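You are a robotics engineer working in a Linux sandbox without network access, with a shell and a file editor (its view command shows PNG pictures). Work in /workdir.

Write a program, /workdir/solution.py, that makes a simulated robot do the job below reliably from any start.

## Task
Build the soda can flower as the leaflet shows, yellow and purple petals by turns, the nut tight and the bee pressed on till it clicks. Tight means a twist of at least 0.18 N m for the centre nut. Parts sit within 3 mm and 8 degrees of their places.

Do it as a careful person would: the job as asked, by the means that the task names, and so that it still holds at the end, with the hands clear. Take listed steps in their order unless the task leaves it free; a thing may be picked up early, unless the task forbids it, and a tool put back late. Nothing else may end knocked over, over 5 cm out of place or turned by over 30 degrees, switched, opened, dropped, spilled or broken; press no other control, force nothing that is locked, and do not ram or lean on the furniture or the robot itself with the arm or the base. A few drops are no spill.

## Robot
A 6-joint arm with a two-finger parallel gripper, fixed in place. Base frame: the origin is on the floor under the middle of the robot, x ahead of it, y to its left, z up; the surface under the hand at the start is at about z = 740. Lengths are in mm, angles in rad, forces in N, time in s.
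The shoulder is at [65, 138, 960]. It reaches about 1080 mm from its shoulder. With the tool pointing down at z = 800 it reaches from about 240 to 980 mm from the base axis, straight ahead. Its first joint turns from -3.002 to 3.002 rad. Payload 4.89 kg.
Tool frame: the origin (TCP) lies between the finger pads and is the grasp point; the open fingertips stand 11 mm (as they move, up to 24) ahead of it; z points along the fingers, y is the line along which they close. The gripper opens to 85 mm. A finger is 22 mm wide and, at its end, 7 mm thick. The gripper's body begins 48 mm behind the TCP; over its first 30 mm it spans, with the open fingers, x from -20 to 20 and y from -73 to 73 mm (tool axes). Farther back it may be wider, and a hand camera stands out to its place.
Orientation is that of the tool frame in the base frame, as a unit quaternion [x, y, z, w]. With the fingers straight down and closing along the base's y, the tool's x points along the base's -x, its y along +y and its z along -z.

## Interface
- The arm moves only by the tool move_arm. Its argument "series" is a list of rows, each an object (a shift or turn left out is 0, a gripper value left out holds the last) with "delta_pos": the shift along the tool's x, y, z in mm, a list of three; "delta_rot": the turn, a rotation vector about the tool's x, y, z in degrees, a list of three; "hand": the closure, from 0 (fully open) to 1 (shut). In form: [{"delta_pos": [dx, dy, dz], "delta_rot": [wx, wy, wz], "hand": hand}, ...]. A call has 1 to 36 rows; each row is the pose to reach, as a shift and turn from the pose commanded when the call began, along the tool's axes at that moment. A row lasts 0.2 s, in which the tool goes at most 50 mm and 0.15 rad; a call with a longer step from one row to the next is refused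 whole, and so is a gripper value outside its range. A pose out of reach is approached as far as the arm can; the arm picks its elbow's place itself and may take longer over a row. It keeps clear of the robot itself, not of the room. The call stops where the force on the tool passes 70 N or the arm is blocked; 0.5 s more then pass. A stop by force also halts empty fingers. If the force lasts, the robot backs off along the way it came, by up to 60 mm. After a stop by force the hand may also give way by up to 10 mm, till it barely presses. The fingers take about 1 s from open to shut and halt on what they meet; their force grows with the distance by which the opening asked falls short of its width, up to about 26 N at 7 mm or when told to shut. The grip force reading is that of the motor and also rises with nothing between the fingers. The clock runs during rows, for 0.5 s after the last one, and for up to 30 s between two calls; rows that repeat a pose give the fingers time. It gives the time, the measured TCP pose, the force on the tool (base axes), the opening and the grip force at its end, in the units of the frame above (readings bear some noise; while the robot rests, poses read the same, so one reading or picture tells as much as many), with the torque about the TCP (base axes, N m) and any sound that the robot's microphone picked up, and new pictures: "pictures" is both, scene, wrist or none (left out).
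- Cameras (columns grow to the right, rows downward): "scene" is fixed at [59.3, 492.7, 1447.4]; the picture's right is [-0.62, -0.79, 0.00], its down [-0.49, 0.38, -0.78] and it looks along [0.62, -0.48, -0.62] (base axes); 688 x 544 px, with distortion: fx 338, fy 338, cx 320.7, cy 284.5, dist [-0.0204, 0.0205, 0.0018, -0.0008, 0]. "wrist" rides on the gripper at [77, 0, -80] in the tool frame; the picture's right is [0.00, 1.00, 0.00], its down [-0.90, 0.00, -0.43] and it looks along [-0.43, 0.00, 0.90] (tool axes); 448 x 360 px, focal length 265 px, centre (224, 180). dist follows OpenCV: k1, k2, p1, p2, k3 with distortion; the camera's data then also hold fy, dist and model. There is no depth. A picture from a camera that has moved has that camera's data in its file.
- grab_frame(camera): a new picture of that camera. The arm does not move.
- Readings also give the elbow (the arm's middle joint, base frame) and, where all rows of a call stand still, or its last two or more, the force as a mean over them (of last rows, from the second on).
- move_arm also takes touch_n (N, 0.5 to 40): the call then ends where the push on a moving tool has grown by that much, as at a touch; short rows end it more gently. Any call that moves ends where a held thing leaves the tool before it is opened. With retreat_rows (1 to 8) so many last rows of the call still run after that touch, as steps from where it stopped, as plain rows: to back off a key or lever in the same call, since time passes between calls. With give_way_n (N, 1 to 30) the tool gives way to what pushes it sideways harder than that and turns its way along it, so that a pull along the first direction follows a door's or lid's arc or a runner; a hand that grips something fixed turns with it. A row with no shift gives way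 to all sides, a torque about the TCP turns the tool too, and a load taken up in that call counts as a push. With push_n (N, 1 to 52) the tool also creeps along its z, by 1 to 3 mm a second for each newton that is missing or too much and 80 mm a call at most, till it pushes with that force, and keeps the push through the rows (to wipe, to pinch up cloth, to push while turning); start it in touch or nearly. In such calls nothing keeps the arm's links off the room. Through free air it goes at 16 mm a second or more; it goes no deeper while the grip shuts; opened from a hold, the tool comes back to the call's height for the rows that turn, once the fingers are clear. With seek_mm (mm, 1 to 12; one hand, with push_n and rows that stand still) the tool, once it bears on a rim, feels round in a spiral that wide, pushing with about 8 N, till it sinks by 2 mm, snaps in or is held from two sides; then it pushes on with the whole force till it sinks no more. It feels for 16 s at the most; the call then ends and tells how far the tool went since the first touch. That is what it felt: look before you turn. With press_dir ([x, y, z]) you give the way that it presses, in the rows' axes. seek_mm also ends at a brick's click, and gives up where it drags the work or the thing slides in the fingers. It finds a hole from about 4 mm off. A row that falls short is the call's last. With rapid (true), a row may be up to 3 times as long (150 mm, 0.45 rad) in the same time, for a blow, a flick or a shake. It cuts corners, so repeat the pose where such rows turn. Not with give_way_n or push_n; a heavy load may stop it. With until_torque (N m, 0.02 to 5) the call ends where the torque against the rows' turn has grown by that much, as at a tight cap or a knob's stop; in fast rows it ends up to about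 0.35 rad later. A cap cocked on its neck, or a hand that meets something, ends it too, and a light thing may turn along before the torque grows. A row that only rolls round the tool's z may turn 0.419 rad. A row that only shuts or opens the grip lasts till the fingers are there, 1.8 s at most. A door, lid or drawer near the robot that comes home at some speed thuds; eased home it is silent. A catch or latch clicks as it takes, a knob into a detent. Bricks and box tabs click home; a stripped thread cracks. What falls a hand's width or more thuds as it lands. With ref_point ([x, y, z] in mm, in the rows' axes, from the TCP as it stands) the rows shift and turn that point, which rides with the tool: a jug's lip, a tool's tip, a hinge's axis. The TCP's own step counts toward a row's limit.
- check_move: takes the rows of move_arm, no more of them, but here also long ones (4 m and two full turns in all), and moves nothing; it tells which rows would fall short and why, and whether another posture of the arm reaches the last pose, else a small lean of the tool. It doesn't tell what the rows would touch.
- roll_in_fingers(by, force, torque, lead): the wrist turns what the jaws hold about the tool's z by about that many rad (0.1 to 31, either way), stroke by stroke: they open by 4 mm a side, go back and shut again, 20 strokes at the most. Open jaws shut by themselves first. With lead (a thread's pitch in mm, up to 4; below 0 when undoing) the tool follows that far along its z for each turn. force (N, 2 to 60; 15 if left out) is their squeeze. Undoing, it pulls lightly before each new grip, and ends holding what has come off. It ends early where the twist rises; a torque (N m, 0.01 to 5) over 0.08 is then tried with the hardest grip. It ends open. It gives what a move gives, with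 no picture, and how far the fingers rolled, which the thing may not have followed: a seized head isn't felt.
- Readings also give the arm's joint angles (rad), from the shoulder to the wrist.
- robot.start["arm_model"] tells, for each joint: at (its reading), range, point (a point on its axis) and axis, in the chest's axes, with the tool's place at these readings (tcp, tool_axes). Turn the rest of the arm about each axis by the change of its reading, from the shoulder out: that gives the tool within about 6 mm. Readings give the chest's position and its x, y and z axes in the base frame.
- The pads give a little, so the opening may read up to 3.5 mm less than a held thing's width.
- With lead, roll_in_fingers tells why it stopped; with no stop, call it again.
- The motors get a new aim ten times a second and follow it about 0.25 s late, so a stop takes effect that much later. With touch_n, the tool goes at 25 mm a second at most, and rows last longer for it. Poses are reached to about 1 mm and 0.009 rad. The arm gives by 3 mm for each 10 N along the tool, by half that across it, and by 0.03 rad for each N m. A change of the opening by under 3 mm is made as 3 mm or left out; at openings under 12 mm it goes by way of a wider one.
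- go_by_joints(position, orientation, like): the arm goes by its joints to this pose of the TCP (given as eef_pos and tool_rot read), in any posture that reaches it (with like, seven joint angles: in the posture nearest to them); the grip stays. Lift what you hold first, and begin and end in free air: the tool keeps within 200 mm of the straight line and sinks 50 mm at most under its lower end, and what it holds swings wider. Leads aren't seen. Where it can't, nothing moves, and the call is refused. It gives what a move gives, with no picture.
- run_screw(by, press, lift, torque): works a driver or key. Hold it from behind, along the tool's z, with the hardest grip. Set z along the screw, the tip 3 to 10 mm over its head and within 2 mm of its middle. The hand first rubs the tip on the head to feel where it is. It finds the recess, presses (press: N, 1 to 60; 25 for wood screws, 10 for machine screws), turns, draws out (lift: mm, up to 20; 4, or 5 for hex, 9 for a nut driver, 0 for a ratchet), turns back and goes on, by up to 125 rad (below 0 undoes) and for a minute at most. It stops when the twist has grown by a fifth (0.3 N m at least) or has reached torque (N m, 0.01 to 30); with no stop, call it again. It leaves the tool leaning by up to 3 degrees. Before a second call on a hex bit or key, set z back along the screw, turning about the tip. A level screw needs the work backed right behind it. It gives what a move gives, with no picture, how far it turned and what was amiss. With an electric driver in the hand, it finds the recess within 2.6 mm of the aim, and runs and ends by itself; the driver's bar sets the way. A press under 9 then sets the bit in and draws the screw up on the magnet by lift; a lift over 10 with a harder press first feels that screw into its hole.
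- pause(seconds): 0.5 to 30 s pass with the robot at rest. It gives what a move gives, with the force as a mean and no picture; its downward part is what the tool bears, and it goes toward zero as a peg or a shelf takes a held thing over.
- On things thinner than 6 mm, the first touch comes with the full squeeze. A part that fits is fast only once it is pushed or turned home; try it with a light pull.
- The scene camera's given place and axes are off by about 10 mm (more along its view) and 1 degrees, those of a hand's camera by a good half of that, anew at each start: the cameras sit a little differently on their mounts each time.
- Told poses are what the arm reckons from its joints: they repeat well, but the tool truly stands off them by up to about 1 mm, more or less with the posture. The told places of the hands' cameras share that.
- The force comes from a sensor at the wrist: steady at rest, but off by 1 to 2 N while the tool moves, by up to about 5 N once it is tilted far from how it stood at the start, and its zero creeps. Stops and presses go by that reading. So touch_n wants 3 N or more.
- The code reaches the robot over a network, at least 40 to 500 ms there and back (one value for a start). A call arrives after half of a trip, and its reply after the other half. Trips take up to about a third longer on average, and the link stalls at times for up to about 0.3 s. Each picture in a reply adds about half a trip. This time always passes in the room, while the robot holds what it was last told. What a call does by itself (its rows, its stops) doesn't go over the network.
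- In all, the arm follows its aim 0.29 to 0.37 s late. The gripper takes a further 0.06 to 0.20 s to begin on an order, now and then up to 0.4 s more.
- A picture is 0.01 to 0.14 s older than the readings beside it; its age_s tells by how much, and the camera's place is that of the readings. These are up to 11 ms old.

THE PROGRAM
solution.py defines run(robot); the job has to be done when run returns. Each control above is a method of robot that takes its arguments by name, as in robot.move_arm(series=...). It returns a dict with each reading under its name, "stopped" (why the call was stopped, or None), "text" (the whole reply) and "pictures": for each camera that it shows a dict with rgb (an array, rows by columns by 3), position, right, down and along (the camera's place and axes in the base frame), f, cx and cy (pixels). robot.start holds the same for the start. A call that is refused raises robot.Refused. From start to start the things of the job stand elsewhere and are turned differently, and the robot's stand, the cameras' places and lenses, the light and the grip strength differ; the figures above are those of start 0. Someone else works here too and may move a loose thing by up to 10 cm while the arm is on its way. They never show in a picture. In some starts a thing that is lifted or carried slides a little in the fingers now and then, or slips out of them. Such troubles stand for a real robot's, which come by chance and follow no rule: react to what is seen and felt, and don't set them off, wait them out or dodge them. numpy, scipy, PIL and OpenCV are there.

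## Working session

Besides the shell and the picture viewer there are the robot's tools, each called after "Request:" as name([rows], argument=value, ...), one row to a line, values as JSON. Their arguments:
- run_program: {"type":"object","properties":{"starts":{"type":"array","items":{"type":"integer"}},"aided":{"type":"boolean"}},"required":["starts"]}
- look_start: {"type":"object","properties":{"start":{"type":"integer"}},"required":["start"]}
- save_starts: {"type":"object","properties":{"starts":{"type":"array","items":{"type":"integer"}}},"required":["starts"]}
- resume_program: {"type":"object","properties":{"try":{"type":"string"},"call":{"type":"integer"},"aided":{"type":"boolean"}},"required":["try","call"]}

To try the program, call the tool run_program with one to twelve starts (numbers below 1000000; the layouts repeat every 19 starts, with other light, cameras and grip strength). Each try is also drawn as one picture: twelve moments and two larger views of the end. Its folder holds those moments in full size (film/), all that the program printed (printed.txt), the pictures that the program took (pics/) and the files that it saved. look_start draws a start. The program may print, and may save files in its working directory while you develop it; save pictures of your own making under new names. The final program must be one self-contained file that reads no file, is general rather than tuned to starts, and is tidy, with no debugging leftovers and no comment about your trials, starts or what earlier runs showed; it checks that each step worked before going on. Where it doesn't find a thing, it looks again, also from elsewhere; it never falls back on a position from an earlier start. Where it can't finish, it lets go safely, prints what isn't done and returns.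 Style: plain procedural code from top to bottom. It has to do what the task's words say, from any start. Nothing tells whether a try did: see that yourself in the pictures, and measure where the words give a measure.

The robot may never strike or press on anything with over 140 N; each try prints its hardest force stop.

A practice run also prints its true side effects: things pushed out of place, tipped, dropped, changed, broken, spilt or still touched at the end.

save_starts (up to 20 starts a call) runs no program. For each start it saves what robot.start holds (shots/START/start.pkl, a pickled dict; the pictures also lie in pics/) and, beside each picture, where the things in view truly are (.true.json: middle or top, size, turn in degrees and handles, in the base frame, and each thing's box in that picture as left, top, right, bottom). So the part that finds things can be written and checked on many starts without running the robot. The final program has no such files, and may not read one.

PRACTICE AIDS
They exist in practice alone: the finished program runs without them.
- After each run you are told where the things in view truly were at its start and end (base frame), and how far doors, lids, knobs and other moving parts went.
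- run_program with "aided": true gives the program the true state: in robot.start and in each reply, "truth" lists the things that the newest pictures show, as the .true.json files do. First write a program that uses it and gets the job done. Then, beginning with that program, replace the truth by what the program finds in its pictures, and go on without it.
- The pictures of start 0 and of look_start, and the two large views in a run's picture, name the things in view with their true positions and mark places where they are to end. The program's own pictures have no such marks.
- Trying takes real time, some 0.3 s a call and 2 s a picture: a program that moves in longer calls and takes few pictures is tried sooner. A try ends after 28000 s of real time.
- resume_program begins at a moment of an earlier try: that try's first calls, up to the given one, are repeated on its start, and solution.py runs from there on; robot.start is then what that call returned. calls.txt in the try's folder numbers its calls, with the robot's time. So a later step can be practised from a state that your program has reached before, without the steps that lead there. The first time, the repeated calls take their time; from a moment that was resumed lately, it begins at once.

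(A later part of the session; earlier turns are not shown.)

```bash
cd /workdir && cat src/30_vision.py src/50_survey.py; cat dev.py show.py s.sh t80.py t72.py
```

```text
# ---------------------------------------------------------------- pictures

# Colours as (log red/green, log blue/green, log green), each relative to the table top.
PALETTE = {
    "table": [(0.0, 0.0, 0.1), (0.0, -0.01, -0.35), (0.01, -0.01, -0.8)],
    "white": [(0.11, 0.11, 0.3)],
    "grey": [(0.125, 0.08, -0.15), (0.12, 0.08, -0.5)],
    "wood": [(0.25, -0.17, 0.15), (0.17, -0.06, 0.25), (0.31, -0.33, -0.3), (0.2, -0.42, -0.45)],
    "yellow": [(0.2, -1.2, -0.1), (0.13, -0.62, 0.25)],
    "green": [(-0.62, -0.46, -0.2), (-0.4, -0.25, -0.9), (-0.3, -0.27, 0.0)],
    "purple": [(0.45, 0.65, -0.85), (0.3, 0.42, 0.0)],
    "brown": [(0.35, 0.0, -0.85), (0.25, 0.05, -0.7), (0.26, -0.05, -1.2)],
    "clay": [(0.62, -0.3, -0.2)],
    "black": [(0.12, 0.08, -1.55)],
}
FLAGS = {name: 1 << index for index, name in enumerate([*PALETTE, "dark", "hidden"])}
HIDDEN = FLAGS["hidden"]


def log_colours(rgb):
    red, green, blue = cv2.split(np.log(rgb.astype(np.float32) + 12))
    return cv2.merge([red - green, blue - green, green])


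def table_tint(pictures):
    """The commonest greenish tint in the pictures."""
    tints = np.concatenate([log_colours(rgb[:220:4, ::4]).reshape(-1, 3)[:, :2] for rgb in pictures])
    tint = np.median(tints[(tints[:, 0] < 0) & (tints[:, 1] < 0.05)], 0)
    return np.median(tints[np.linalg.norm(tints - tint, axis=1) < 0.06], 0)


def colour_labels(rgb):
    """Flags each pixel with its nearest colour, and as dark where it is darker than all round it."""
    colours = log_colours(cv2.GaussianBlur(rgb, (0, 0), 0.6))
    colours[..., :2] -= state.tint
    table = np.hypot(colours[..., 0], colours[..., 1]) < 0.06
    colours[..., 2] -= np.percentile(colours[table, 2], 60) if table.sum() > 500 else np.log(170)
    scale = np.float32([1.0, 0.6, 0.25])
    samples = np.float32([sample for name in PALETTE for sample in PALETTE[name]]) * scale
    owner = np.uint16([FLAGS[name] for name in PALETTE for _ in PALETTE[name]])
    nearness = (colours * scale).reshape(-1, 3) @ samples.T - (samples ** 2).sum(1) / 2
    light = cv2.GaussianBlur(rgb.max(2), (0, 0), 0.6)
    dark = light < 0.68 * cv2.morphologyEx(light, cv2.MORPH_CLOSE, disc(13))
    return owner[nearness.argmax(1)].reshape(rgb.shape[:2]) | np.uint16(FLAGS["dark"]) * dark


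def take_view(reply):
    """The wrist picture of a reply, with its colour labels and the pose of tool and camera."""
    picture = reply["pictures"]["wrist"]
    told = np.column_stack([picture["right"], picture["down"], picture["along"]])
    view = SimpleNamespace(p=np.array(reply["eef_pos"], float), R=Rotation.from_matrix(told @ CAMERA_AXES.T).as_matrix(),
                           gap=reply["finger_gap"], f=picture["f"], middle=np.array([picture["cx"], picture["cy"]]),
                           smooth=cv2.GaussianBlur(picture["rgb"].astype(np.float32), (0, 0), 0.7),
                           labels=colour_labels(picture["rgb"]))
    place_camera(view, state.mount)
    half, tip = view.gap / 2, fingertip(view.gap)
    for side in (-1, 1):
        corners = [(x, side * y, z) for x in (-12, 12) for y, z in
                   [(half - 0.7, tip + 1), (half + 8.5, tip + 1), (half + 20, tip - 50), (half - 0.7, tip - 50)]]
        pixels = np.round(project(view, view.p + np.array(corners) @ view.R.T)).astype(np.int32)
        cv2.fillConvexPoly(view.labels, cv2.convexHull(pixels), HIDDEN)
    view.labels[[0, -1]] = view.labels[:, [0, -1]] = HIDDEN
    return view


def place_camera(view, mount):
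    """Sets the view's camera by the mount's error: a shift and a turn in the camera's own axes."""
    axes = view.R @ CAMERA_AXES
    view.eye = view.p + view.R @ CAMERA_AT + axes @ mount[:3]
    view.axes = axes @ turn(mount[3:])


def in_hand(view):
    """The view in the tool's frame, for measuring what the fingers hold."""
    return SimpleNamespace(**{**vars(view), "eye": (view.eye - view.p) @ view.R, "axes": view.R.T @ view.axes})


def without_wood(view):
    """The view with the colour of wood taken out, so that light and shade on wood make no edges."""
    wooden = among(view.labels, "wood")
    wood = unit(np.median(view.smooth[wooden], 0)) if wooden.any() else np.zeros(3)
    return SimpleNamespace(**{**vars(view), "smooth": np.float32(view.smooth - (view.smooth @ wood)[..., None] * wood)})


def project(view, points):
    local = (points - view.eye) @ view.axes
    return view.middle + view.f * local[..., :2] / np.maximum(local[..., 2:], 1.0)


def on_level(view, pixels, z):
    """Where the lines of sight through these pixels meet the height z."""
    rays = np.insert((pixels - view.middle) / view.f, 2, 1.0, axis=-1) @ view.axes.T
    return view.eye + rays * (z - view.eye[2]) / np.minimum(rays[..., 2:], -0.05)


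def labels_at(view, points):
    pixels = (project(view, points) + 0.5).astype(np.int32)
    rows, columns = view.labels.shape
    return view.labels[pixels[..., 1].clip(0, rows - 1), pixels[..., 0].clip(0, columns - 1)]


def among(labels, names):
    return labels & sum(FLAGS[name] for name in names.split()) > 0


def disc(radius):
    return cv2.getStructuringElement(cv2.MORPH_ELLIPSE, (2 * radius + 1, 2 * radius + 1))


def blobs(view, names, z, least, most):
    """Middles of the patches of these colours that cover so many square mm at the height z."""
    mask = cv2.morphologyEx(among(view.labels, names).astype(np.uint8), cv2.MORPH_OPEN, np.ones((2, 2), np.uint8))
    found = []
    for contour in cv2.findContours(mask, cv2.RETR_LIST, cv2.CHAIN_APPROX_SIMPLE)[0]:
        if len(contour) > 2 and cv2.contourArea(contour, oriented=True) < 0:
            rim = on_level(view, cv2.convexHull(contour)[:, 0].astype(float), z)
            moments = cv2.moments(rim[:, :2].astype(np.float32))
            if least < moments["m00"] < most:
                found.append([moments["m10"] / moments["m00"], moments["m01"] / moments["m00"], z])
    return found


# ---------------------------------------------------------------- fitting shapes to pictures

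def colour_match(marks, positions, rotations, views):
    """For each pose, how well every group of marked points shows its colours: 0 to 1."""
    score = np.ones(len(positions))
    for points, names in marks:
        world = points @ rotations.transpose(0, 2, 1) + positions[:, None]
        labels = np.concatenate([labels_at(view, world) for view in views], 1)
        seen = np.maximum((labels != HIDDEN).sum(1), 0.5 * len(points))
        score *= 0.03 + 0.97 * among(labels, names).sum(1) / seen
    return score ** (1 / len(marks))


def pose_match(marks, pose, views):
    return colour_match(marks, pose[0][None], pose[1][None], views)[0]


def search_pose(marks, guesses, views, spread, frame=np.eye(3), tries=160):
    """Random search round the best guess; spread holds three shifts and three turns in the frame's axes."""
    positions, rotations = np.array([g[0] for g in guesses]), np.array([g[1] for g in guesses])
    best = colour_match(marks, positions, rotations, views).argmax()
    p, R = positions[best], rotations[best]
    random = np.random.default_rng(0)
    for share in (1.0, 0.7, 0.45, 0.3, 0.18):
        steps = random.normal(size=(tries, 6)) * spread * share
        steps[0] = 0
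        steps = (steps.reshape(-1, 3) @ frame.T).reshape(-1, 6)
        scores = colour_match(marks, p + steps[:, :3], turn(steps[:, 3:]) @ R, views)
        step = steps[scores >= max(np.sort(scores)[-8], scores.max() - 0.04)].mean(0)
        p, R = p + step[:3], turn(step[3:]) @ R
    return pose_match(marks, (p, R), views), (p, R)


def edges_near(view, points, tangents, reach):
    """The strongest edge within reach pixels across each point: its pixel, normal and weight."""
    pixels = project(view, points)
    normals = unit(project(view, points + 0.1 * tangents) - pixels)[:, ::-1] * [-1, 1]
    steps = np.arange(-reach - 1, reach + 1.01, 0.25)
    grid = (pixels[:, None] + normals[:, None] * steps[:, None]).astype(np.float32)
    profile = cv2.remap(view.smooth, grid[..., 0], grid[..., 1], cv2.INTER_CUBIC)
    slope, steps = np.linalg.norm(profile[:, 8:] - profile[:, :-8], axis=2), steps[4:-4]
    peak = (slope * np.exp(-(steps / reach) ** 2 / 2)).argmax(1)
    strength = slope[np.arange(len(peak)), peak]
    crest = (abs(steps - steps[peak][:, None]) <= 1) * np.maximum(slope - 0.6 * strength[:, None], 0) + 1e-9
    offset = (crest * steps).sum(1) / crest.sum(1)
    weight = np.clip((strength - 8) / 35, 0, 1) * (abs(steps[peak]) < reach)
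    return pixels + normals * offset[:, None], normals, weight


def visible_outline(outline, pose, view):
    """Points and tangents of the outline, in the base frame, that the fingers leave in view."""
    p, R = pose
    points, tangents = outline(R.T @ (view.eye - p))
    points, tangents = points @ R.T + p, tangents @ R.T
    seen = labels_at(view, points) != HIDDEN
    return points[seen], tangents[seen]


def fit_pose(outline, guess, views, spread, frame=np.eye(3), reaches=(4, 3, 2, 1.5)):
    """Fits the outline to the edges in the views; gives the share of it that lies on an edge, and the pose."""
    prior = np.kron(np.eye(2), frame) * spread
    x, pose, share = np.zeros(6), guess, 0.0
    for reach in reaches:
        rows, errors, weights = [], [], []
        for view in views:
            points, tangents = visible_outline(outline, pose, view)
            if len(points):
                pixels, normals, weight = edges_near(view, points, tangents, reach)
                here = project(view, points)
                pull = np.stack([((project(view, points + 0.01 * e) - here) * normals).sum(1) * 100 for e in np.eye(3)], 1)
                rows.append(np.hstack([pull, np.radians(np.cross(points - pose[0], pull))]) @ prior)
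                errors.append(((pixels - here) * normals).sum(1))
                weights.append(weight)
        if sum(map(len, rows)) < 12:
            return 0.0, guess
        rows, weights = np.vstack(rows), np.concatenate(weights)
        targets = np.concatenate(errors) + rows @ x
        for scale in (reach / 2, reach / 3, reach / 4, reach / 4):
            trust = weights / (1 + ((targets - rows @ x) / scale) ** 2)
            x = np.linalg.solve(rows.T * trust @ rows + np.eye(6), rows.T @ (trust * targets))
        step = prior @ x
        pose = guess[0] + step[:3], turn(step[3:]) @ guess[1]
        share = np.mean((abs(targets - rows @ x) < 0.9) & (weights > 0.15))
    return share, pose


# ---------------------------------------------------------------- finding the parts

CELL = 6.0
GRID = np.stack(np.meshgrid(np.arange(180, 1230, CELL), np.arange(-860, 600, CELL), [TABLE_Z], indexing="ij"), -1)[:, :, 0]
NEEDED = {"stand": 1, "hub": 1, "spacer": 3, "leaves": 2, "calyx": 1, "dome": 1, "nut": 1, "bee": 1, "yellow": 5, "purple": 5}
PETALS = ("yellow", "purple")
TUMBLED = {"petal on its side": PETALS, "overturned petal": PETALS, "spacer on its side": ("spacer",)}


def cell_of(point):
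    index = np.round((np.asarray(point)[:2] - GRID[0, 0, :2]) / CELL).astype(int)
    return tuple(np.clip(index, 0, np.array(GRID.shape[:2]) - 1))


def morph(mask, operation, radius):
    return cv2.morphologyEx(mask.astype(np.uint8), operation, disc(round(radius / CELL))) > 0


def map_table(views):
    """Maps where the table is, where it is bare, and where wood, paper or something big stands on it."""
    labels = np.array([labels_at(view, GRID) for view in views])
    seen = np.maximum((labels != HIDDEN).sum(0), 1)
    bare = morph(among(labels, "table").sum(0) > 0.2 * seen, cv2.MORPH_OPEN, 6)
    _, patches, stats, _ = cv2.connectedComponentsWithStats(bare.astype(np.uint8))
    bare = patches == 1 + stats[1:, cv2.CC_STAT_AREA].argmax()
    corners = cv2.boxPoints(cv2.minAreaRect(cv2.findNonZero(bare.astype(np.uint8))))
    top = cv2.fillConvexPoly(np.zeros(bare.shape, np.uint8), np.round(corners).astype(np.int32), 1) > 0
    covered = top & ~morph(bare, cv2.MORPH_OPEN, 12)
    big = morph(morph(covered, cv2.MORPH_OPEN, 80), cv2.MORPH_DILATE, 36) & covered
    wood = sum(among(labels_at(view, GRID + 19 * UP), "wood") for view in views) > 0.55 * seen
    state.table = SimpleNamespace(top=top, bare=bare, big=big, wood=wood, white=among(labels, "white grey").sum(0) > 0.5 * seen)


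def views_of(point, views, count):
    """The nearest views that show the point and what is round it."""
    showing = [view for view in views if np.mean(labels_at(view, point + ring(25, 0, 6)) != HIDDEN) > 0.8]
    return sorted(showing, key=lambda view: np.linalg.norm(view.eye - point))[:count]


def seeds_for(kind, views):
    """Places on the table where patches of the part's colours lie."""
    near_table = morph(state.table.bare, cv2.MORPH_DILATE, 72) & ~state.table.big
    seeds = []
    for names, height, least, most in SHAPES[kind].seeds:
        points = np.array([point for view in views for point in blobs(view, names, TABLE_Z + height, least, most)
                           if near_table[cell_of(point)] and angle_between(view.eye - point, UP) < 58])
        while len(points):
            near = np.linalg.norm(points[:, None] - points, axis=2) < 8 + np.sqrt(least) / 6
            group = near[near.sum(1).argmax()]
            seeds.append(points[group].mean(0))
            points = points[~group]
    return seeds


def middle_of(kind, pose):
    return pose[0] + pose[1] @ SHAPES[kind].middle


def spread_of(kind, shift, twist):
    """How far a loose part may be off a guess: three shifts and three turns."""
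    shape = SHAPES[kind]
    return [shift, shift, 0.2 + 0.7 * shift * shape.play, twist * shape.play, twist * shape.play, twist if shape.period else 0]


def search_part(kind, seed, views):
    """The best match for a part near the seed, from the colours alone."""
    shape = SHAPES[kind]
    turns = [(attitude(yaw, pitch, roll), z) for pitch, roll, z in shape.rests
             for yaw in np.arange(0, shape.period or 1, 3 if kind == "hub" else 12)]
    guesses = [(level(seed, TABLE_Z + z) + shift - R @ shape.middle, R)
               for R, z in turns for shift in [0 * UP, *ring(4.5, 0, 6), *ring(9, 0, 10)]]
    return search_pose(shape.marks, guesses, views, spread_of(kind, 2.8, 5))


def measure_part(kind, pose, views):
    """Fits a loose part to the views; gives how sure the fit is, and the pose."""
    shape, fits = SHAPES[kind], []
    for yaw in (0, -12, 12, -24, 24) if kind in TUMBLED else (0,):
        share, fitted = fit_pose(shape.outline, (pose[0], attitude(yaw) @ pose[1]), views, spread_of(kind, 4, 5.5), reaches=(3, 2, 1.5))
        fits.append((pose_match(shape.marks, fitted, views) ** 2 * (0.5 + 0.5 * share), fitted))
    return max(fits, key=lambda fit: fit[0])


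def find_parts(kind, views, least, count=4):
    """All parts of a kind that the views show, the surest first; each is fitted to so many views."""
    found = []
    for seed in seeds_for(kind, views):
        near = views_of(seed, views, count)
        score, pose = search_part(kind, seed, near) if near else (0, None)
        if score ** 2 > least:
            score, pose = measure_part(kind, pose, near)
            found.append(SimpleNamespace(kind=kind, score=score, pose=pose))
    parts = []
    for part in sorted(found, key=lambda part: -part.score):
        if part.score > least and all(apart(middle_of(kind, part.pose), middle_of(kind, other.pose)) > 18 for other in parts):
            parts.append(part)
    return parts


# ---------------------------------------------------------------- calibration

def calibrate(views, hub):
    """Finds how the camera really sits on the hand from the hub's slots; gives the views that showed them, and the misfit."""
    def hub_pose(x):
        return hub.pose[0] + [x[6], x[7], 0.0], turn([0, 0, x[8]]) @ hub.pose[1]

    points, tangents = hub_outline(UP)
    sightings = []
    for view in views:
        place_camera(view, state.mount)
        seeds = [hub.pose[0]] + [seed for seed in blobs(view, "wood white", TABLE_Z + 12, 6500, 15000) if apart(seed, hub.pose[0]) < 40]
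        score, pose = max((search_part("hub", seed, [view]) for seed in seeds), key=lambda fit: fit[0])
        share, (p, R) = fit_pose(hub_outline, pose, [view], [5, 5, 15, 1, 1, 3], reaches=(4, 2.5, 2, 1.5))
        if score > 0.5 and share > 0.6:
            R = R @ turn([0, 0, -36 * round(heading(hub.pose[1].T @ R[:, 0]) / 36)])
            pixels, normals, weight = edges_near(view, points @ R.T + p, tangents @ R.T, 1.5)
            sightings.append((view, pixels, normals, weight * (labels_at(view, points @ R.T + p) != HIDDEN)))

    def misfit(x):
        p, R = hub_pose(x)
        errors = [x[:6] / [8, 8, 12, 0.7, 0.7, 0.7]]
        for view, pixels, normals, weight in sightings:
            place_camera(view, x[:6])
            errors.append(((project(view, points @ R.T + p) - pixels) * normals).sum(1) * weight)
        return np.concatenate(errors)

    result = least_squares(misfit, np.r_[state.mount, 0, 0, 0], loss="soft_l1", f_scale=0.5)
    state.mount, hub.pose = result.x[:6], hub_pose(result.x)
    return [sighting[0] for sighting in sightings], np.median(abs(result.fun))


import glob,sys,time,pickle
for f in sorted(glob.glob('/workdir/src/[0-9]*.py')): exec(compile(open(f).read(),f,'exec'))
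from tl import ld,sheet
PAL=np.uint8([(120,150,120),(255,255,255),(160,160,170),(230,180,120),(255,240,0),(0,200,0),(170,0,220),(110,50,20),(255,90,40),(0,0,0),(0,0,120)])
def pal(v):
    l=v.labels; im=PAL[np.log2(np.maximum(l&1023,1)).astype(int)].copy(); im[l&1024>0]//=2; im[l==HIDDEN]=(0,0,120); return im
def load(s,names=None):
    R=[ld(f'/workdir/data/{s}/s{k}.pkl') for k in range(15)]
    state.tint=table_tint([r['pictures']['wrist']['rgb'] for r in R[:10]]); state.mount=np.zeros(6)
    state.shoulder=np.array([60,0,960.])
    return [take_view(r) for r in R]
def rgb(v): return v.smooth.clip(0,255).astype(np.uint8)
def crop(v,p,outl=(),half=60,s=3,img=None):
    c=project(v,np.array(p,float)); im=cv2.getRectSubPix(rgb(v) if img is None else img,(2*half,2*half),tuple(map(float,c)))
    im=cv2.resize(im,None,fx=s,fy=s,interpolation=cv2.INTER_CUBIC)
    for o,pose in outl:
        for u,w in (project(v,visible_outline(o,pose,v)[0])-c+half)*s-.5: cv2.circle(im,(int(round(u)),int(round(w))),1,(255,0,0),-1)
    return im
def rv(d,n):
    r=ld(f'/workdir/runs/{d.replace("/","_start")}/r{n:03d}.pkl'); r['pictures']['wrist']['rgb']=cv2.imdecode(r['pictures']['wrist']['rgb'],1)
    state.tint,state.mount=(r['tint'] if r['tint'] is not None else rv(d,20 if n<20 else n+3) and state.tint),r['mount']; v=take_view(r); v.n=n; v.truth=r.get('truth',[]); v.rgb=r['pictures']['wrist']['rgb']; return v
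import re
def nums(s): return [np.array(list(map(float,g.split()))) for g in re.findall(r'\(([-\d. ]+)\)',s)]
def pose_of(p,e): return p,Rotation.from_euler('ZYX',e,degrees=True).as_matrix()
def holds(d):
    """(n, held before, hub fit) for first in-hand petal views of a run"""
    L=open(f'/workdir/runs/{d.replace("/","_start")}/log.txt').read().split('\n'); out=[]; kind=None; n=0; first=False
    for i,l in enumerate(L):
        if l.startswith(' pick'): kind=l.split()[1]; first=True
        if l.startswith('    #'): n=int(l.split()[0][1:])
        if l.startswith('  held before') and first:
            first=False; p,e=nums(l); p,R=pose_of(p,e); out.append((kind,n,(p,TOOL_DOWN@R),pose_of(*nums(L[i+3])[:2])))
    return out
def resid(v,points,tangents,reach=3):
    pix,nrm,w=edges_near(v,points,tangents,reach); e=((pix-project(v,points))*nrm).sum(1)
    return np.where((w>0.3)&(labels_at(v,points)!=HIDDEN),e,np.nan),nrm
import sys,glob,pickle,numpy as np,cv2
from tl import sheet
# show.py run ncol scale n1 n2 ... [--box x0 y0 x1 y1] [--plain]
a=sys.argv[1:]; box=None; plain='--plain' in a
if plain: a.remove('--plain')
if '--box' in a: i=a.index('--box'); box=list(map(int,a[i+1:i+5])); del a[i:i+5]
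d=glob.glob('runs/'+a[0].replace('/','_start'))[0]; ncol=int(a[1]); s=float(a[2]); ims=[]
for n in map(int,a[3:]):
    r=pickle.load(open(f'{d}/r{n:03d}.pkl','rb')); im=cv2.imdecode(r['pictures']['wrist']['rgb'],1)
    x0,y0,x1,y1=box or (0,0,448,360)
    im=cv2.resize(im[y0:y1,x0:x1],None,fx=s,fy=s,interpolation=cv2.INTER_CUBIC if s>1 else cv2.INTER_AREA)
    if not plain:
        for f in sorted(glob.glob(f'{d}/f{n:03d}_*.pkl'))+sorted(glob.glob(f'{d}/f{n+1:03d}_*.pkl')):
            for m,px in pickle.load(open(f,'rb')):
                if m==n:
                    for u,v in (px-[x0,y0]+.5)*s-.5: cv2.circle(im,(int(round(u)),int(round(v))),1,(255,0,0),-1)
    ims.append(im)
sheet(ims,ncol,'v/a.png',1,False,a[3:])
#!/bin/bash
# s.sh RUN/START from to : log lines between calls
awk -v a=$2 -v b=$3 '/^    #/{n=substr($1,2)+0} n>=a&&n<=b' /workdir/runs/${1/\//_start}/log.txt | grep -v "fit[0-9]" | sed 's/truth.*//' | cut -c1-${4:-125}; echo
import sys,re,glob,numpy as np
def nums(s): return [np.array(list(map(float,g.split()))) for g in re.findall(r'\(([-\d. ]+)\)',s)]
for f in sys.argv[1:]:
    L=open(f+'/log.txt').read().split('\n'); print('==',f)
    starts=[i for i,l in enumerate(L) if l.startswith(' set_petal')]
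    for i in starts:
        j=i+1
        while j<len(L) and not L[j].startswith(('STEP','SHIFT',' look_afresh',' put_down')): j+=1
        B=L[i:j]; tabs=[k for k,l in enumerate(B) if l.startswith('  tab')]
        t=[l for l in B if l.startswith('  touched')]
        n0=re.search(r'#(\d+)',B[1]).group(1)
        if not tabs: print(n0,[l for l in B if 'PRINT' in l]); continue
        touched,pred=map(float,re.findall(r'[\d.]+',t[0]))
        k=tabs[-1]; p0=nums(B[k-1])[0]; F0=nums(B[k-1])[2]; S=[]
        for l in B[k+1:]:
            if not l.startswith('    #'): break
            S.append(l)
        P=np.array([nums(l)[0] for l in S]); F=np.array([nums(l)[2] for l in S])-F0
        ok=any('let_go' in l for l in B)
        if not ok: P,F=P[:-1],F[:-1]
        th=[re.search(r'#(\d+)',l).group(1) for l in B if 'heard' in l]
        cl=[l for l in B if 'held after' in l][-1].split()[-1]
        print(n0,'dz%.1f'%(touched-pred),'cl',cl,'n%d'%len(tabs),B[k].split(')')[0][6:]+')',B[k].split(')')[1].split()[0],'first',np.round(P[0]-p0,1)[:2],'drift %.1f'%np.linalg.norm((P-p0)[:,:2],axis=1).max(),'drop %.1f'%(P[-1,2]-touched+52.5),'F %.1f'%np.linalg.norm(F,axis=1).max(),' '.join(l.split()[1] for l in B if 'slots' in l),'THUD'+','.join(th) if th else '','' if ok else 'ABORT')
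from dev import *
import time
def ck(d,n):
    vars(state).update(pickle.load(open('runs/%s/ck%03d.pkl'%(d.replace('/','_start'),n),'rb')))
if __name__=='__main__':
    ck('061/24',116)
    part=[p for p in state.loose if p.kind=='leaves'][0]; print(part.pose[0],choose_grip(part))
    t=time.time(); r=choose_push(part); print(r and (r[0][0].round(),r[0][1][:,2].round(2),r[1].round()),time.time()-t)
    for d,n in (('061/53',706),('061/8',576)):
        ck(d,max(int(f[-7:-4]) for f in glob.glob('runs/%s/ck*.pkl'%d.replace('/','_start')) if int(f[-7:-4])<=n)); print(state.stand,len(state.built))
        rng=np.random.default_rng(0)
        for k in range(14):
            a=k*360/14; r=rng.uniform(62,130); yaw=a+rng.uniform(-100,100)
            part=SimpleNamespace(kind='petal on its side',pose=(level(state.stand+r*spoke(a),746.3),attitude(yaw,-13.6,90*rng.choice([-1,1]))),score=1)
            state.loose.append(part); t=time.time()
            g=choose_grip(part)[0]; p=None if g else choose_push(part)
            print('a %d r %d yaw %d'%(a,r,wrap(yaw-a)),'grip' if g else p and ('lean %.0f'%angle_between(p[0][1][:,2],-UP),'way %.0f len %.0f'%(wrap(heading(p[1])-a),np.linalg.norm(p[1]))),'%.1fs'%(time.time()-t))
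            state.loose.pop()
```

```bash
cd /workdir && python3 t80.py runs/062_start57 runs/062_start58 runs/062_start59 runs/062_start64 runs/062_start68 runs/062_start71 runs/062_start74 | cut -c1-170
```

```text
== runs/062_start57
182 dz-0.4 cl 0.90 n3 (0.42 0.00 1.20) 0.90 first [-0.1  0.2] drift 0.3 drop 0.9 F 0.9 y.........  
218 dz-0.4 cl 0.88 n4 (0.49 -0.12 1.20) 0.86 first [-0.2  0. ] drift 0.2 drop 9.2 F 2.0   ABORT
276 dz-0.1 cl 0.90 n2 (0.17 -0.16 0.70) 0.83 first [0.  0.4] drift 0.4 drop 1.4 F 0.6 y...y.....  
311 dz-1.7 cl 0.86 n7 (0.57 -0.03 1.40) 0.91 first [0.1 0. ] drift 0.3 drop 0.7 F 0.5 y...y...y.  
357 dz0.1 cl 0.89 n4 (0.23 0.11 1.60) 0.87 first [-0.3  0. ] drift 0.4 drop 7.9 F 3.5   ABORT
416 dz-0.1 cl 0.87 n4 (0.26 0.12 0.70) 0.90 first [-0.2  0. ] drift 0.2 drop 0.8 F 0.9 y.y.y...y.  
455 dz-0.5 cl 0.92 n5 (0.41 -0.08 1.50) 0.84 first [ 0.2 -0.1] drift 0.4 drop 0.9 F 1.2 y.y.y.y.y.  
494 dz-0.5 cl 0.87 n1 (0.25 -0.10 1.40) 0.91 first [ 0.1 -0.1] drift 0.1 drop 0.1 F 0.8 y.y.y.y.yp  
529 dz0.0 cl 0.80 n2 (0.26 -0.13 1.10) 0.79 first [-0.1 -0.1] drift 0.4 drop -0.1 F 0.8 y.ypy.y.yp  
566 dz-0.8 cl 0.83 n4 (0.29 0.14 1.40) 0.81 first [ 0.  -0.2] drift 0.2 drop 0.1 F 0.7 y.ypy.ypyp  
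603 dz-0.2 cl 0.94 n6 (0.27 -0.16 1.20) 0.76 first [ 0.2 -0.2] drift 0.3 drop 0.6 F 0.9 y.ypypypyp  
657 dz0.4 cl 0.88 n10 (0.16 -0.13 1.40) 0.84 first [ 0.  -0.1] drift 1.0 drop 7.4 F 2.4   ABORT
724 dz-0.1 cl 0.87 n3 (0.37 -0.02 1.80) 0.92 first [-0.1 -0.3] drift 0.4 drop 0.3 F 0.6 ypypypypyp  
== runs/062_start58
160 dz-1.1 cl 0.80 n3 (0.28 -0.06 0.80) 0.92 first [-0.1 -0.2] drift 0.2 drop 0.6 F 1.2 ..y.......  
196 dz-0.4 cl 0.87 n4 (0.54 0.04 1.60) 0.94 first [0.3 0.1] drift 0.4 drop 1.3 F 1.0 ..y.....y.  
237 dz-0.6 cl 0.89 n2 (0.23 0.16 1.10) 0.93 first [-0.3  0. ] drift 0.3 drop 0.4 F 1.1 ..y...y.y.  
272 dz-0.4 cl 0.93 n1 (0.36 -0.05 1.60) 0.89 first [-0.2 -0.1] drift 0.2 drop 0.0 F 0.9 ..y.y.y.y.  
306 dz-0.5 cl 0.85 n7 (0.34 0.04 0.70) 0.88 first [-0.1 -0.2] drift 0.2 drop 1.4 F 0.7 y.y.y.y.y.  
349 dz-0.6 cl 0.76 n3 (0.33 -0.04 1.40) 0.94 first [ 0.1 -0.3] drift 0.4 drop 1.1 F 0.8 y.y.y.y.yp  
385 dz-1.2 cl 0.94 n6 (0.16 -0.02 1.40) 0.89 first [0.1 0.1] drift 0.3 drop 7.9 F 2.2   ABORT
446 dz-1.0 cl 0.84 n5 (0.28 -0.02 0.90) 0.85 first [0. 0.] drift 0.2 drop 0.5 F 0.8 y.y.ypy.yp  
484 dz-1.0 cl 0.87 n3 (0.30 -0.04 1.40) 0.81 first [ 0.1 -0.2] drift 0.3 drop 0.9 F 0.6 y.ypypy.yp  
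520 dz-1.3 cl 0.85 n6 (0.60 0.16 1.50) 0.77 first [ 0.  -0.1] drift 0.6 drop 1.3 F 1.8 y.y.ypypyp THUD544 
559 dz-0.7 cl 0.89 n2 (0.24 -0.16 1.30) 0.88 first [-0.1  0.1] drift 0.1 drop 1.1 F 1.3 ypy.ypypyp  
649 dz-0.5 cl 0.72 n1 (0.44 0.04 1.30) 0.76 first [ 0.1 -0.1] drift 0.2 drop -0.1 F 1.0 ypypypypyp  
== runs/062_start59
199 dz0.0 cl 0.91 n2 (0.16 -0.03 1.70) 0.88 first [ 0.2 -0.1] drift 0.3 drop 0.7 F 1.7 ....y.....  
234 dz-0.0 cl 0.91 n4 (0.15 -0.18 1.00) 0.90 first [-0.1  0.1] drift 0.3 drop 0.8 F 1.3 y...y.....  
271 dz-0.1 cl 0.91 n7 (0.43 0.13 1.00) 0.94 first [0.  0.3] drift 1.0 drop 8.2 F 3.1   ABORT
333 dz-0.1 cl 0.77 n7 (0.28 0.08 0.95) 0.84 first [0.  0.1] drift 0.3 drop -0.0 F 0.9 y...y...y.  
373 dz0.1 cl 0.78 n2 (0.42 0.08 1.60) 0.92 first [ 0.2 -0.2] drift 0.4 drop 0.6 F 1.1 y.y.y...y.  
410 dz-0.1 cl 0.91 n6 (0.43 0.01 1.80) 0.93 first [ 0.3 -0.1] drift 0.4 drop 0.7 F 1.0 y...y.y.y.  
== runs/062_start64
201 dz-0.4 cl 0.89 n3 (0.33 -0.02 1.30) 0.94 first [ 0.3 -0.2] drift 0.6 drop 0.6 F 0.9 y.........  
237 dz-0.1 cl 0.87 n6 (0.35 0.04 1.40) 0.86 first [-0.1 -0.1] drift 0.3 drop 0.8 F 1.1 y...y.....  
280 dz-0.7 cl 0.83 n5 (0.14 0.09 1.20) 0.88 first [-0.3 -0.2] drift 0.4 drop 1.3 F 0.7 y...y...y.  
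318 dz-0.2 cl 0.91 n2 (0.32 -0.05 1.70) 0.86 first [0.1 0.1] drift 0.1 drop 0.1 F 1.2 y...y.y.y.  
353 dz-0.5 cl 0.89 n4 (0.43 -0.14 1.40) 0.93 first [ 0.1 -0.2] drift 0.2 drop 0.5 F 0.6 y.y.y.y.y.  
391 dz-0.3 cl 0.74 n3 (0.31 0.12 0.90) 0.88 first [-0.2  0. ] drift 0.4 drop 0.8 F 0.5 y.y.y.y.yp  
433 dz-0.3 cl 0.72 n3 (0.35 0.09 1.00) 0.91 first [0.3 0.2] drift 0.5 drop 0.5 F 1.0 y.ypy.y.yp  
475 dz-0.4 cl 0.81 n1 (0.35 -0.05 1.20) 0.85 first [0. 0.] drift 0.3 drop 1.0 F 1.0 y.ypy.ypyp  
509 dz-0.4 cl 0.85 n7 (0.29 0.01 1.40) 0.82 first [-0.1 -0.1] drift 0.2 drop -0.2 F 0.9 y.ypypypyp  
549 dz-0.1 cl 0.81 n4 (0.50 0.09 1.40) 0.84 first [0. 0.] drift 0.2 drop 0.8 F 1.2 ypypypypyp  
== runs/062_start68
235 ["PRINT Setback: the petal's tab did not meet the stem where it should"]
328 dz-0.0 cl 0.76 n2 (0.51 -0.04 1.10) 0.90 first [0. 0.] drift 0.2 drop 0.0 F 0.4 ......y...  
365 dz-0.9 cl 0.87 n1 (0.20 -0.03 1.10) 0.89 first [ 0.  -0.1] drift 0.2 drop 0.8 F 0.6 ..y...y...  
399 dz-0.7 cl 0.87 n2 (0.38 -0.13 1.40) 0.90 first [-0.1  0.2] drift 0.3 drop 0.4 F 0.4 ..y...y.y.  
434 dz-0.6 cl 0.91 n4 (0.35 -0.02 1.25) 0.94 first [ 0.1 -0.4] drift 0.4 drop 0.9 F 0.5 y.y...y.y.  
471 dz-1.1 cl 0.91 n3 (0.26 0.13 1.00) 0.84 first [-0.2  0.1] drift 0.2 drop 0.9 F 0.6 y.y.y.y.y.  
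507 dz-0.2 cl 0.85 n4 (0.39 -0.07 1.40) 0.89 first [0.  0.2] drift 0.4 drop 0.5 F 0.4 y.y.y.y.yp  
546 dz-0.4 cl 0.76 n4 (0.21 0.12 1.00) 0.77 first [-0.1 -0.1] drift 0.2 drop 0.7 F 0.3 y.ypy.y.yp  
583 dz0.0 cl 0.86 n1 (0.29 0.03 1.20) 0.89 first [-0.1  0.1] drift 0.4 drop 1.0 F 0.6 y.ypy.ypyp  
617 dz-0.9 cl 0.71 n4 (0.55 0.09 1.60) 0.92 first [0.3 0. ] drift 0.7 drop 7.6 F 2.6   ABORT
== runs/062_start71
218 dz-0.5 cl 0.92 n2 (0.28 0.09 1.00) 0.91 first [0.1 0.3] drift 0.3 drop 0.8 F 0.5 ........y.  
253 dz-0.2 cl 0.85 n4 (0.29 0.07 1.70) 0.91 first [0.2 0. ] drift 0.3 drop 0.7 F 0.8 ..y.....y.  
290 dz0.0 cl 0.87 n5 (0.49 -0.19 1.40) 0.88 first [-0.2  0. ] drift 0.5 drop 0.7 F 1.0 ..y.y...y.  
328 dz-0.1 cl 0.98 n2 (0.21 -0.06 1.10) 0.88 first [ 0.4 -0.1] drift 0.4 drop 0.8 F 0.8 ..y.y.y.y.  
363 dz-0.7 cl 0.89 n3 (0.45 -0.07 1.40) 0.91 first [0. 0.] drift 0.2 drop 0.7 F 1.0 y.y.y.y.y.  
399 dz-0.8 cl 0.84 n9 (0.43 -0.15 1.10) 0.92 first [0.1 0. ] drift 0.3 drop 1.2 F 1.5 y.y.y.ypy.  
441 dz-0.1 cl 0.90 n5 (0.27 0.03 1.30) 0.79 first [-0.1 -0.1] drift 0.4 drop 1.1 F 0.7 y.ypy.ypy.  
480 dz-0.2 cl 0.77 n3 (0.17 -0.11 1.40) 0.92 first [ 0.1 -0.1] drift 0.4 drop 0.5 F 0.7 y.y...ypyp THUD502,504 
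569 dz-0.2 cl 0.92 n4 (0.46 0.13 1.00) 0.75 first [ 0.  -0.2] drift 0.8 drop 0.8 F 1.8 y...y.yp.p THUD593 
696 dz-1.0 cl 0.89 n4 (0.51 0.11 1.50) 0.87 first [0.1 0. ] drift 0.4 drop 0.8 F 1.2 y.y.y.yp.p  
734 dz-0.4 cl 0.87 n7 (0.39 0.07 1.30) 0.94 first [-0.2 -0.2] drift 0.4 drop -0.1 F 0.8 y.y.y.ypyp  
774 dz-0.2 cl 0.88 n4 (0.27 -0.05 1.50) 0.69 first [-0.1  0. ] drift 0.2 drop 1.4 F 0.6 y.ypy.ypyp  
811 dz0.5 cl 0.86 n5 (0.27 0.16 1.40) 0.89 first [ 0.4 -0.2] drift 0.4 drop 0.7 F 1.3 y.ypypypyp  
849 dz-0.5 cl 0.85 n4 (0.49 -0.04 1.00) 0.87 first [ 0.2 -0.2] drift 0.5 drop 0.5 F 0.6 ypypypypyp  
== runs/062_start74
176 dz-0.7 cl 0.81 n5 (0.46 0.03 1.60) 0.89 first [-0.2 -0.1] drift 0.2 drop 0.8 F 1.4 ..y.......  
214 dz-0.3 cl 0.96 n4 (0.45 -0.12 1.60) 0.84 first [0.  0.2] drift 0.4 drop 1.1 F 0.9 ..y...y...  
251 dz-0.4 cl 0.79 n5 (0.31 0.01 1.90) 0.89 first [-0.2  0. ] drift 0.4 drop 0.5 F 0.6 y.y...y...  
289 dz-0.1 cl 0.88 n2 (0.19 -0.01 0.90) 0.92 first [-0.3  0. ] drift 0.4 drop 0.7 F 1.0 y.y...y.y.  
324 dz-0.2 cl 0.92 n2 (0.44 0.00 1.40) 0.84 first [ 0.1 -0.1] drift 0.2 drop 1.3 F 1.1 y.y.y.y.y.  
359 dz-0.3 cl 0.79 n5 (0.23 -0.00 1.30) 0.91 first [0.1 0. ] drift 0.2 drop 1.2 F 1.2 ..y.y..p.. THUD386 
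```

```bash
cd /workdir && ./s.sh 062/57 228 243; ./s.sh 062/57 366 381; ./s.sh 062/57 676 690; ./s.sh 062/59 284 300
```

```text
    #228 496s move  (642.3 -8.2 977.8) (95 1 0) F (-0.3 -0.3 2.8) g 12.9  
    #229 497s move  (642.3 -8.2 977.8) (95 0 0) F (-0.7 -0.2 4.9) g 12.9  
    #230 499s move  (642.4 -8.2 985.9) (96 1 0) F (-0.4 -0.2 -0.2) g 12.9  
  touched 977.80 predicted 978.22
    #231 500s move  (598.5 -11.6 985.3) (96 1 0) F (0.7 -0.2 -0.3) g 12.9  
    #232 502s move  (598.0 -11.7 943.7) (95 1 0) F (0.0 0.0 0.2) g 12.9  
    #233 504s move  (598.3 -12.0 938.6) (95 1 1) F (-0.4 0.4 0.3) g 12.9 PIC 
  tab (0.21 -0.15 1.60) 0.84 (642.2 -8.9 879.6)(41.3 -0.0 0.0)
    #234 506s move  (598.1 -11.9 938.6) (95 1 1) F (-0.4 -0.1 -0.1) g 12.9 PIC 
  tab (0.45 -0.29 1.60) 0.86 (642.2 -8.8 879.6)(41.3 -0.0 0.0)
    #235 509s move  (598.6 -11.8 938.4) (95 1 0) F (-0.4 -0.4 0.3) g 12.9 PIC 
  tab (-0.09 -0.29 1.40) 0.83 (642.2 -8.8 879.6)(41.3 -0.0 0.0)
    #236 511s move  (598.1 -12.0 938.2) (95 1 0) F (0.0 0.5 0.4) g 12.9 PIC 
  tab (0.49 -0.12 1.20) 0.86 (642.2 -8.8 879.6)(41.2 -0.0 0.0)
    #237 512s move  (597.9 -12.0 936.0) (95 1 0) F (-0.4 0.2 0.8) g 12.9  
    #238 514s move  (598.2 -12.2 934.5) (95 1 0) F (1.3 0.0 1.9) g 12.9  
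    #239 516s move  (598.0 -12.2 953.8) (95 1 1) F (-0.4 -0.1 -0.4) g 12.9  
PRINT Setback: the yellow petal did not go into its slot
    #240 517s move  (597.8 -12.1 984.1) (95 1 0) F (-0.2 0.2 -0.3) g 12.9  
    #241 519s move  (597.6 -11.8 1060.2) (95 0 -0) F (-0.2 -0.3 -0.6) g 12.9  
 put_down
  resting (585.7 -428.0 753.6)(-40.0 22.0 0.0)
    #242 526s move  (595.4 -435.9 823.8) (-130 1 -22) F (0.7 0.3 -1.6) g 12.9  
    #243 528s move  (595.3 -436.1 798.2) (-130 1 -22) F (1.1 0.3 -1.3) g 12.9  

    #366 787s move T (642.8 -8.4 979.2) (-14 -1 -0) F (0.0 -0.5 0.7) g 12.9  stopped in row 5: the force on the tool changed 
    #367 788s move  (642.7 -8.4 979.2) (-14 -1 -0) F (-0.2 -0.5 3.1) g 12.9  
    #368 789s move  (642.7 -8.4 979.2) (-14 -1 -0) F (-0.4 -0.3 5.6) g 12.9  
    #369 791s move  (642.5 -8.2 986.3) (-14 -1 -0) F (0.5 -0.5 -0.2) g 12.9  
  touched 979.20 predicted 979.13
    #370 792s move  (632.2 -51.1 986.1) (-14 -1 -0) F (-0.4 0.4 0.2) g 12.9  
    #371 794s move  (632.5 -51.4 945.8) (-14 -1 -0) F (0.2 -0.4 0.5) g 12.9  
    #372 796s move  (632.5 -51.2 939.4) (-14 -1 -0) F (-0.5 -0.4 0.2) g 12.9 PIC 
  tab (0.40 0.75 1.00) 0.84 (642.4 -8.2 878.9)(40.8 -0.0 -0.0)
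    #373 798s move  (632.1 -51.4 939.5) (-14 -1 0) F (-0.1 -0.5 0.2) g 12.9 PIC 
  tab (0.37 0.18 1.10) 0.86 (642.4 -8.2 878.9)(40.8 -0.0 -0.0)
    #374 801s move  (632.1 -51.4 940.2) (-14 -1 0) F (0.3 -0.4 0.4) g 12.9 PIC 
  tab (0.45 -0.24 1.80) 0.86 (642.9 -8.2 879.0)(40.7 -0.0 -0.0)
    #375 803s move  (632.5 -51.3 940.0) (-14 -1 0) F (-0.2 -0.5 0.5) g 12.9 PIC 
  tab (0.23 0.11 1.60) 0.87 (642.8 -8.2 879.0)(40.7 -0.0 -0.0)
    #376 804s move  (632.2 -51.3 937.8) (-14 -1 0) F (0.1 -0.8 0.5) g 12.9  
    #377 806s move  (632.3 -51.6 935.8) (-14 -1 0) F (0.2 -1.2 0.6) g 12.9  
    #378 807s move  (632.1 -51.2 934.6) (-14 -1 0) F (-0.5 -0.1 4.0) g 12.9  
    #379 809s move  (632.4 -51.3 953.1) (-14 -1 0) F (0.1 -0.5 -0.1) g 12.9  
PRINT Setback: the yellow petal did not go into its slot
    #380 811s move  (631.8 -51.2 983.1) (-14 -1 0) F (-0.3 -0.4 -0.1) g 12.9  
    #381 812s move  (631.5 -51.2 1059.8) (-14 -0 -0) F (-0.1 -0.4 -0.2) g 12.9  
 put_down
  resting (375.7 -428.0 753.6)(-40.0 22.0 0.0)

    #676 1426s move  (653.0 35.5 938.3) (-13 -1 0) F (0.5 -0.2 0.4) g 12.9 PIC 
  tab (0.51 -0.61 0.70) 0.92 (643.1 -7.9 878.7)(41.1 0.0 0.0)
    #677 1428s move  (652.7 35.3 938.6) (-13 -1 0) F (0.6 0.0 0.4) g 12.9 PIC 
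  tab (0.29 -0.48 1.00) 0.88 (643.1 -7.9 878.7)(41.2 0.0 0.0)
    #678 1430s move  (652.8 35.4 938.5) (-13 -1 0) F (0.6 -0.2 0.5) g 12.9 PIC 
  tab (0.40 -0.51 0.90) 0.92 (643.1 -7.9 878.7)(41.2 0.0 0.0)
    #679 1433s move  (652.7 35.2 938.8) (-13 -1 0) F (0.0 0.0 0.7) g 12.9 PIC 
  tab (0.19 -0.41 1.20) 0.88 (643.1 -7.9 878.7)(41.1 0.0 0.0)
    #680 1435s move  (652.9 35.1 939.3) (-13 -1 0) F (0.3 -0.1 0.1) g 12.9 PIC 
  tab (0.13 -0.41 1.70) 0.78 (643.3 -8.0 878.8)(41.1 0.0 0.0)
    #681 1437s move  (653.1 35.0 938.4) (-13 -1 0) F (0.4 -0.1 0.6) g 12.9 PIC 
  tab (0.22 -0.56 0.80) 0.85 (643.3 -8.1 878.7)(41.1 0.0 0.0)
    #682 1439s move  (652.8 35.3 938.8) (-13 -1 0) F (0.3 -0.2 -0.1) g 12.9 PIC 
  tab (0.54 -0.28 1.20) 0.92 (643.2 -8.2 878.7)(41.1 0.0 0.0)
    #683 1441s move  (652.5 35.3 939.0) (-13 -1 0) F (0.2 -0.2 0.5) g 12.9 PIC 
  tab (0.16 -0.13 1.40) 0.84 (643.4 -7.9 878.7)(41.4 0.0 0.0)
    #684 1443s move  (652.5 35.2 937.1) (-13 -1 0) F (0.4 -0.5 0.2) g 12.9  
    #685 1444s move  (652.6 35.1 935.3) (-13 -1 0) F (0.4 -0.5 1.1) g 12.9  
    #686 1445s move  (652.6 34.3 933.3) (-13 -1 0) F (-0.1 -1.5 2.5) g 12.9  
    #687 1448s move  (652.5 35.7 952.3) (-13 -1 0) F (0.2 -0.5 -0.2) g 12.9  
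PRINT Setback: the purple petal did not go into its slot
    #688 1449s move  (652.1 35.6 982.7) (-13 -1 0) F (0.5 -0.2 0.0) g 12.9  
    #689 1451s move  (651.9 35.6 1060.1) (-13 -0 -0) F (0.4 -0.1 -0.5) g 12.9  
 put_down
  resting (585.7 -428.0 753.6)(-40.0 22.0 0.0)
    #690 1457s move  (596.2 -435.8 822.5) (-129 -1 -22) F (1.0 0.4 -1.2) g 12.9  

    #284 572s move  (750.9 -218.8 985.8) (-24 -0 0) F (0.4 0.3 -0.3) g 12.7  
    #285 574s move  (751.1 -218.9 944.3) (-24 -0 0) F (0.3 -0.3 0.8) g 12.7  
    #286 576s move  (751.3 -218.2 938.3) (-24 -0 0) F (0.1 -0.7 -0.3) g 12.7 PIC 
  tab (-0.01 -0.18 0.90) 0.95 (770.3 -178.4 879.4)(29.4 -0.0 0.0)
    #287 578s move  (751.1 -219.1 938.3) (-24 -0 0) F (-0.6 -0.2 0.2) g 12.7 PIC 
  tab (0.79 0.07 0.90) 0.91 (770.2 -178.4 879.4)(29.4 -0.0 -0.0)
    #288 580s move  (751.4 -219.0 938.5) (-24 -0 0) F (0.6 -0.5 0.2) g 12.7 PIC 
  tab (0.64 0.21 1.10) 0.93 (770.3 -178.4 879.4)(29.5 -0.0 -0.0)
    #289 582s move  (751.2 -218.7 939.1) (-24 -0 0) F (0.2 -1.0 0.1) g 12.7 PIC 
  tab (0.50 -0.21 1.70) 0.93 (770.4 -178.4 879.5)(29.5 -0.0 -0.0)
    #290 584s move  (751.2 -219.1 939.5) (-24 -0 0) F (0.4 0.1 0.2) g 12.7 PIC 
  tab (0.88 -0.07 2.10) 0.94 (770.4 -178.4 879.5)(29.5 -0.0 -0.0)
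    #291 586s move  (751.3 -219.0 938.1) (-24 -0 0) F (0.5 -0.3 0.4) g 12.7 PIC 
  tab (0.42 0.22 0.70) 0.94 (770.1 -178.6 879.4)(29.4 -0.0 -0.0)
    #292 588s move  (751.3 -219.0 938.4) (-24 -0 0) F (0.4 -0.7 0.0) g 12.7 PIC 
  tab (0.43 0.13 1.00) 0.94 (770.2 -178.6 879.4)(29.5 0.0 -0.0)
    #293 589s move  (751.3 -218.7 936.8) (-24 -0 0) F (0.4 -0.3 -0.1) g 12.7  
    #294 590s move  (751.6 -218.4 935.0) (-24 -0 0) F (0.6 0.4 1.0) g 12.7  
    #295 591s move  (751.7 -218.1 933.9) (-25 -0 -0) F (0.5 1.8 1.9) g 12.7  
    #296 594s move  (751.6 -218.9 952.8) (-25 -0 -0) F (0.2 -0.2 -0.4) g 12.7  
PRINT Setback: the yellow petal did not go into its slot
    #297 595s move  (750.9 -218.4 982.7) (-25 -0 -0) F (-0.1 -0.6 -1.8) g 12.7  
    #298 596s move  (751.2 -218.3 1060.0) (-25 -0 -0) F (-0.1 -1.1 -0.9) g 12.7  
 put_down
  resting (459.7 -470.0 753.6)(-40.0 22.0 0.0)
    #299 601s move  (469.4 -478.7 823.8) (49 -0 22) F (0.8 -0.7 -0.4) g 12.7  
    #300 603s move  (469.5 -478.9 797.6) (49 -0 22) F (1.6 -0.3 0.0) g 12.7  
```

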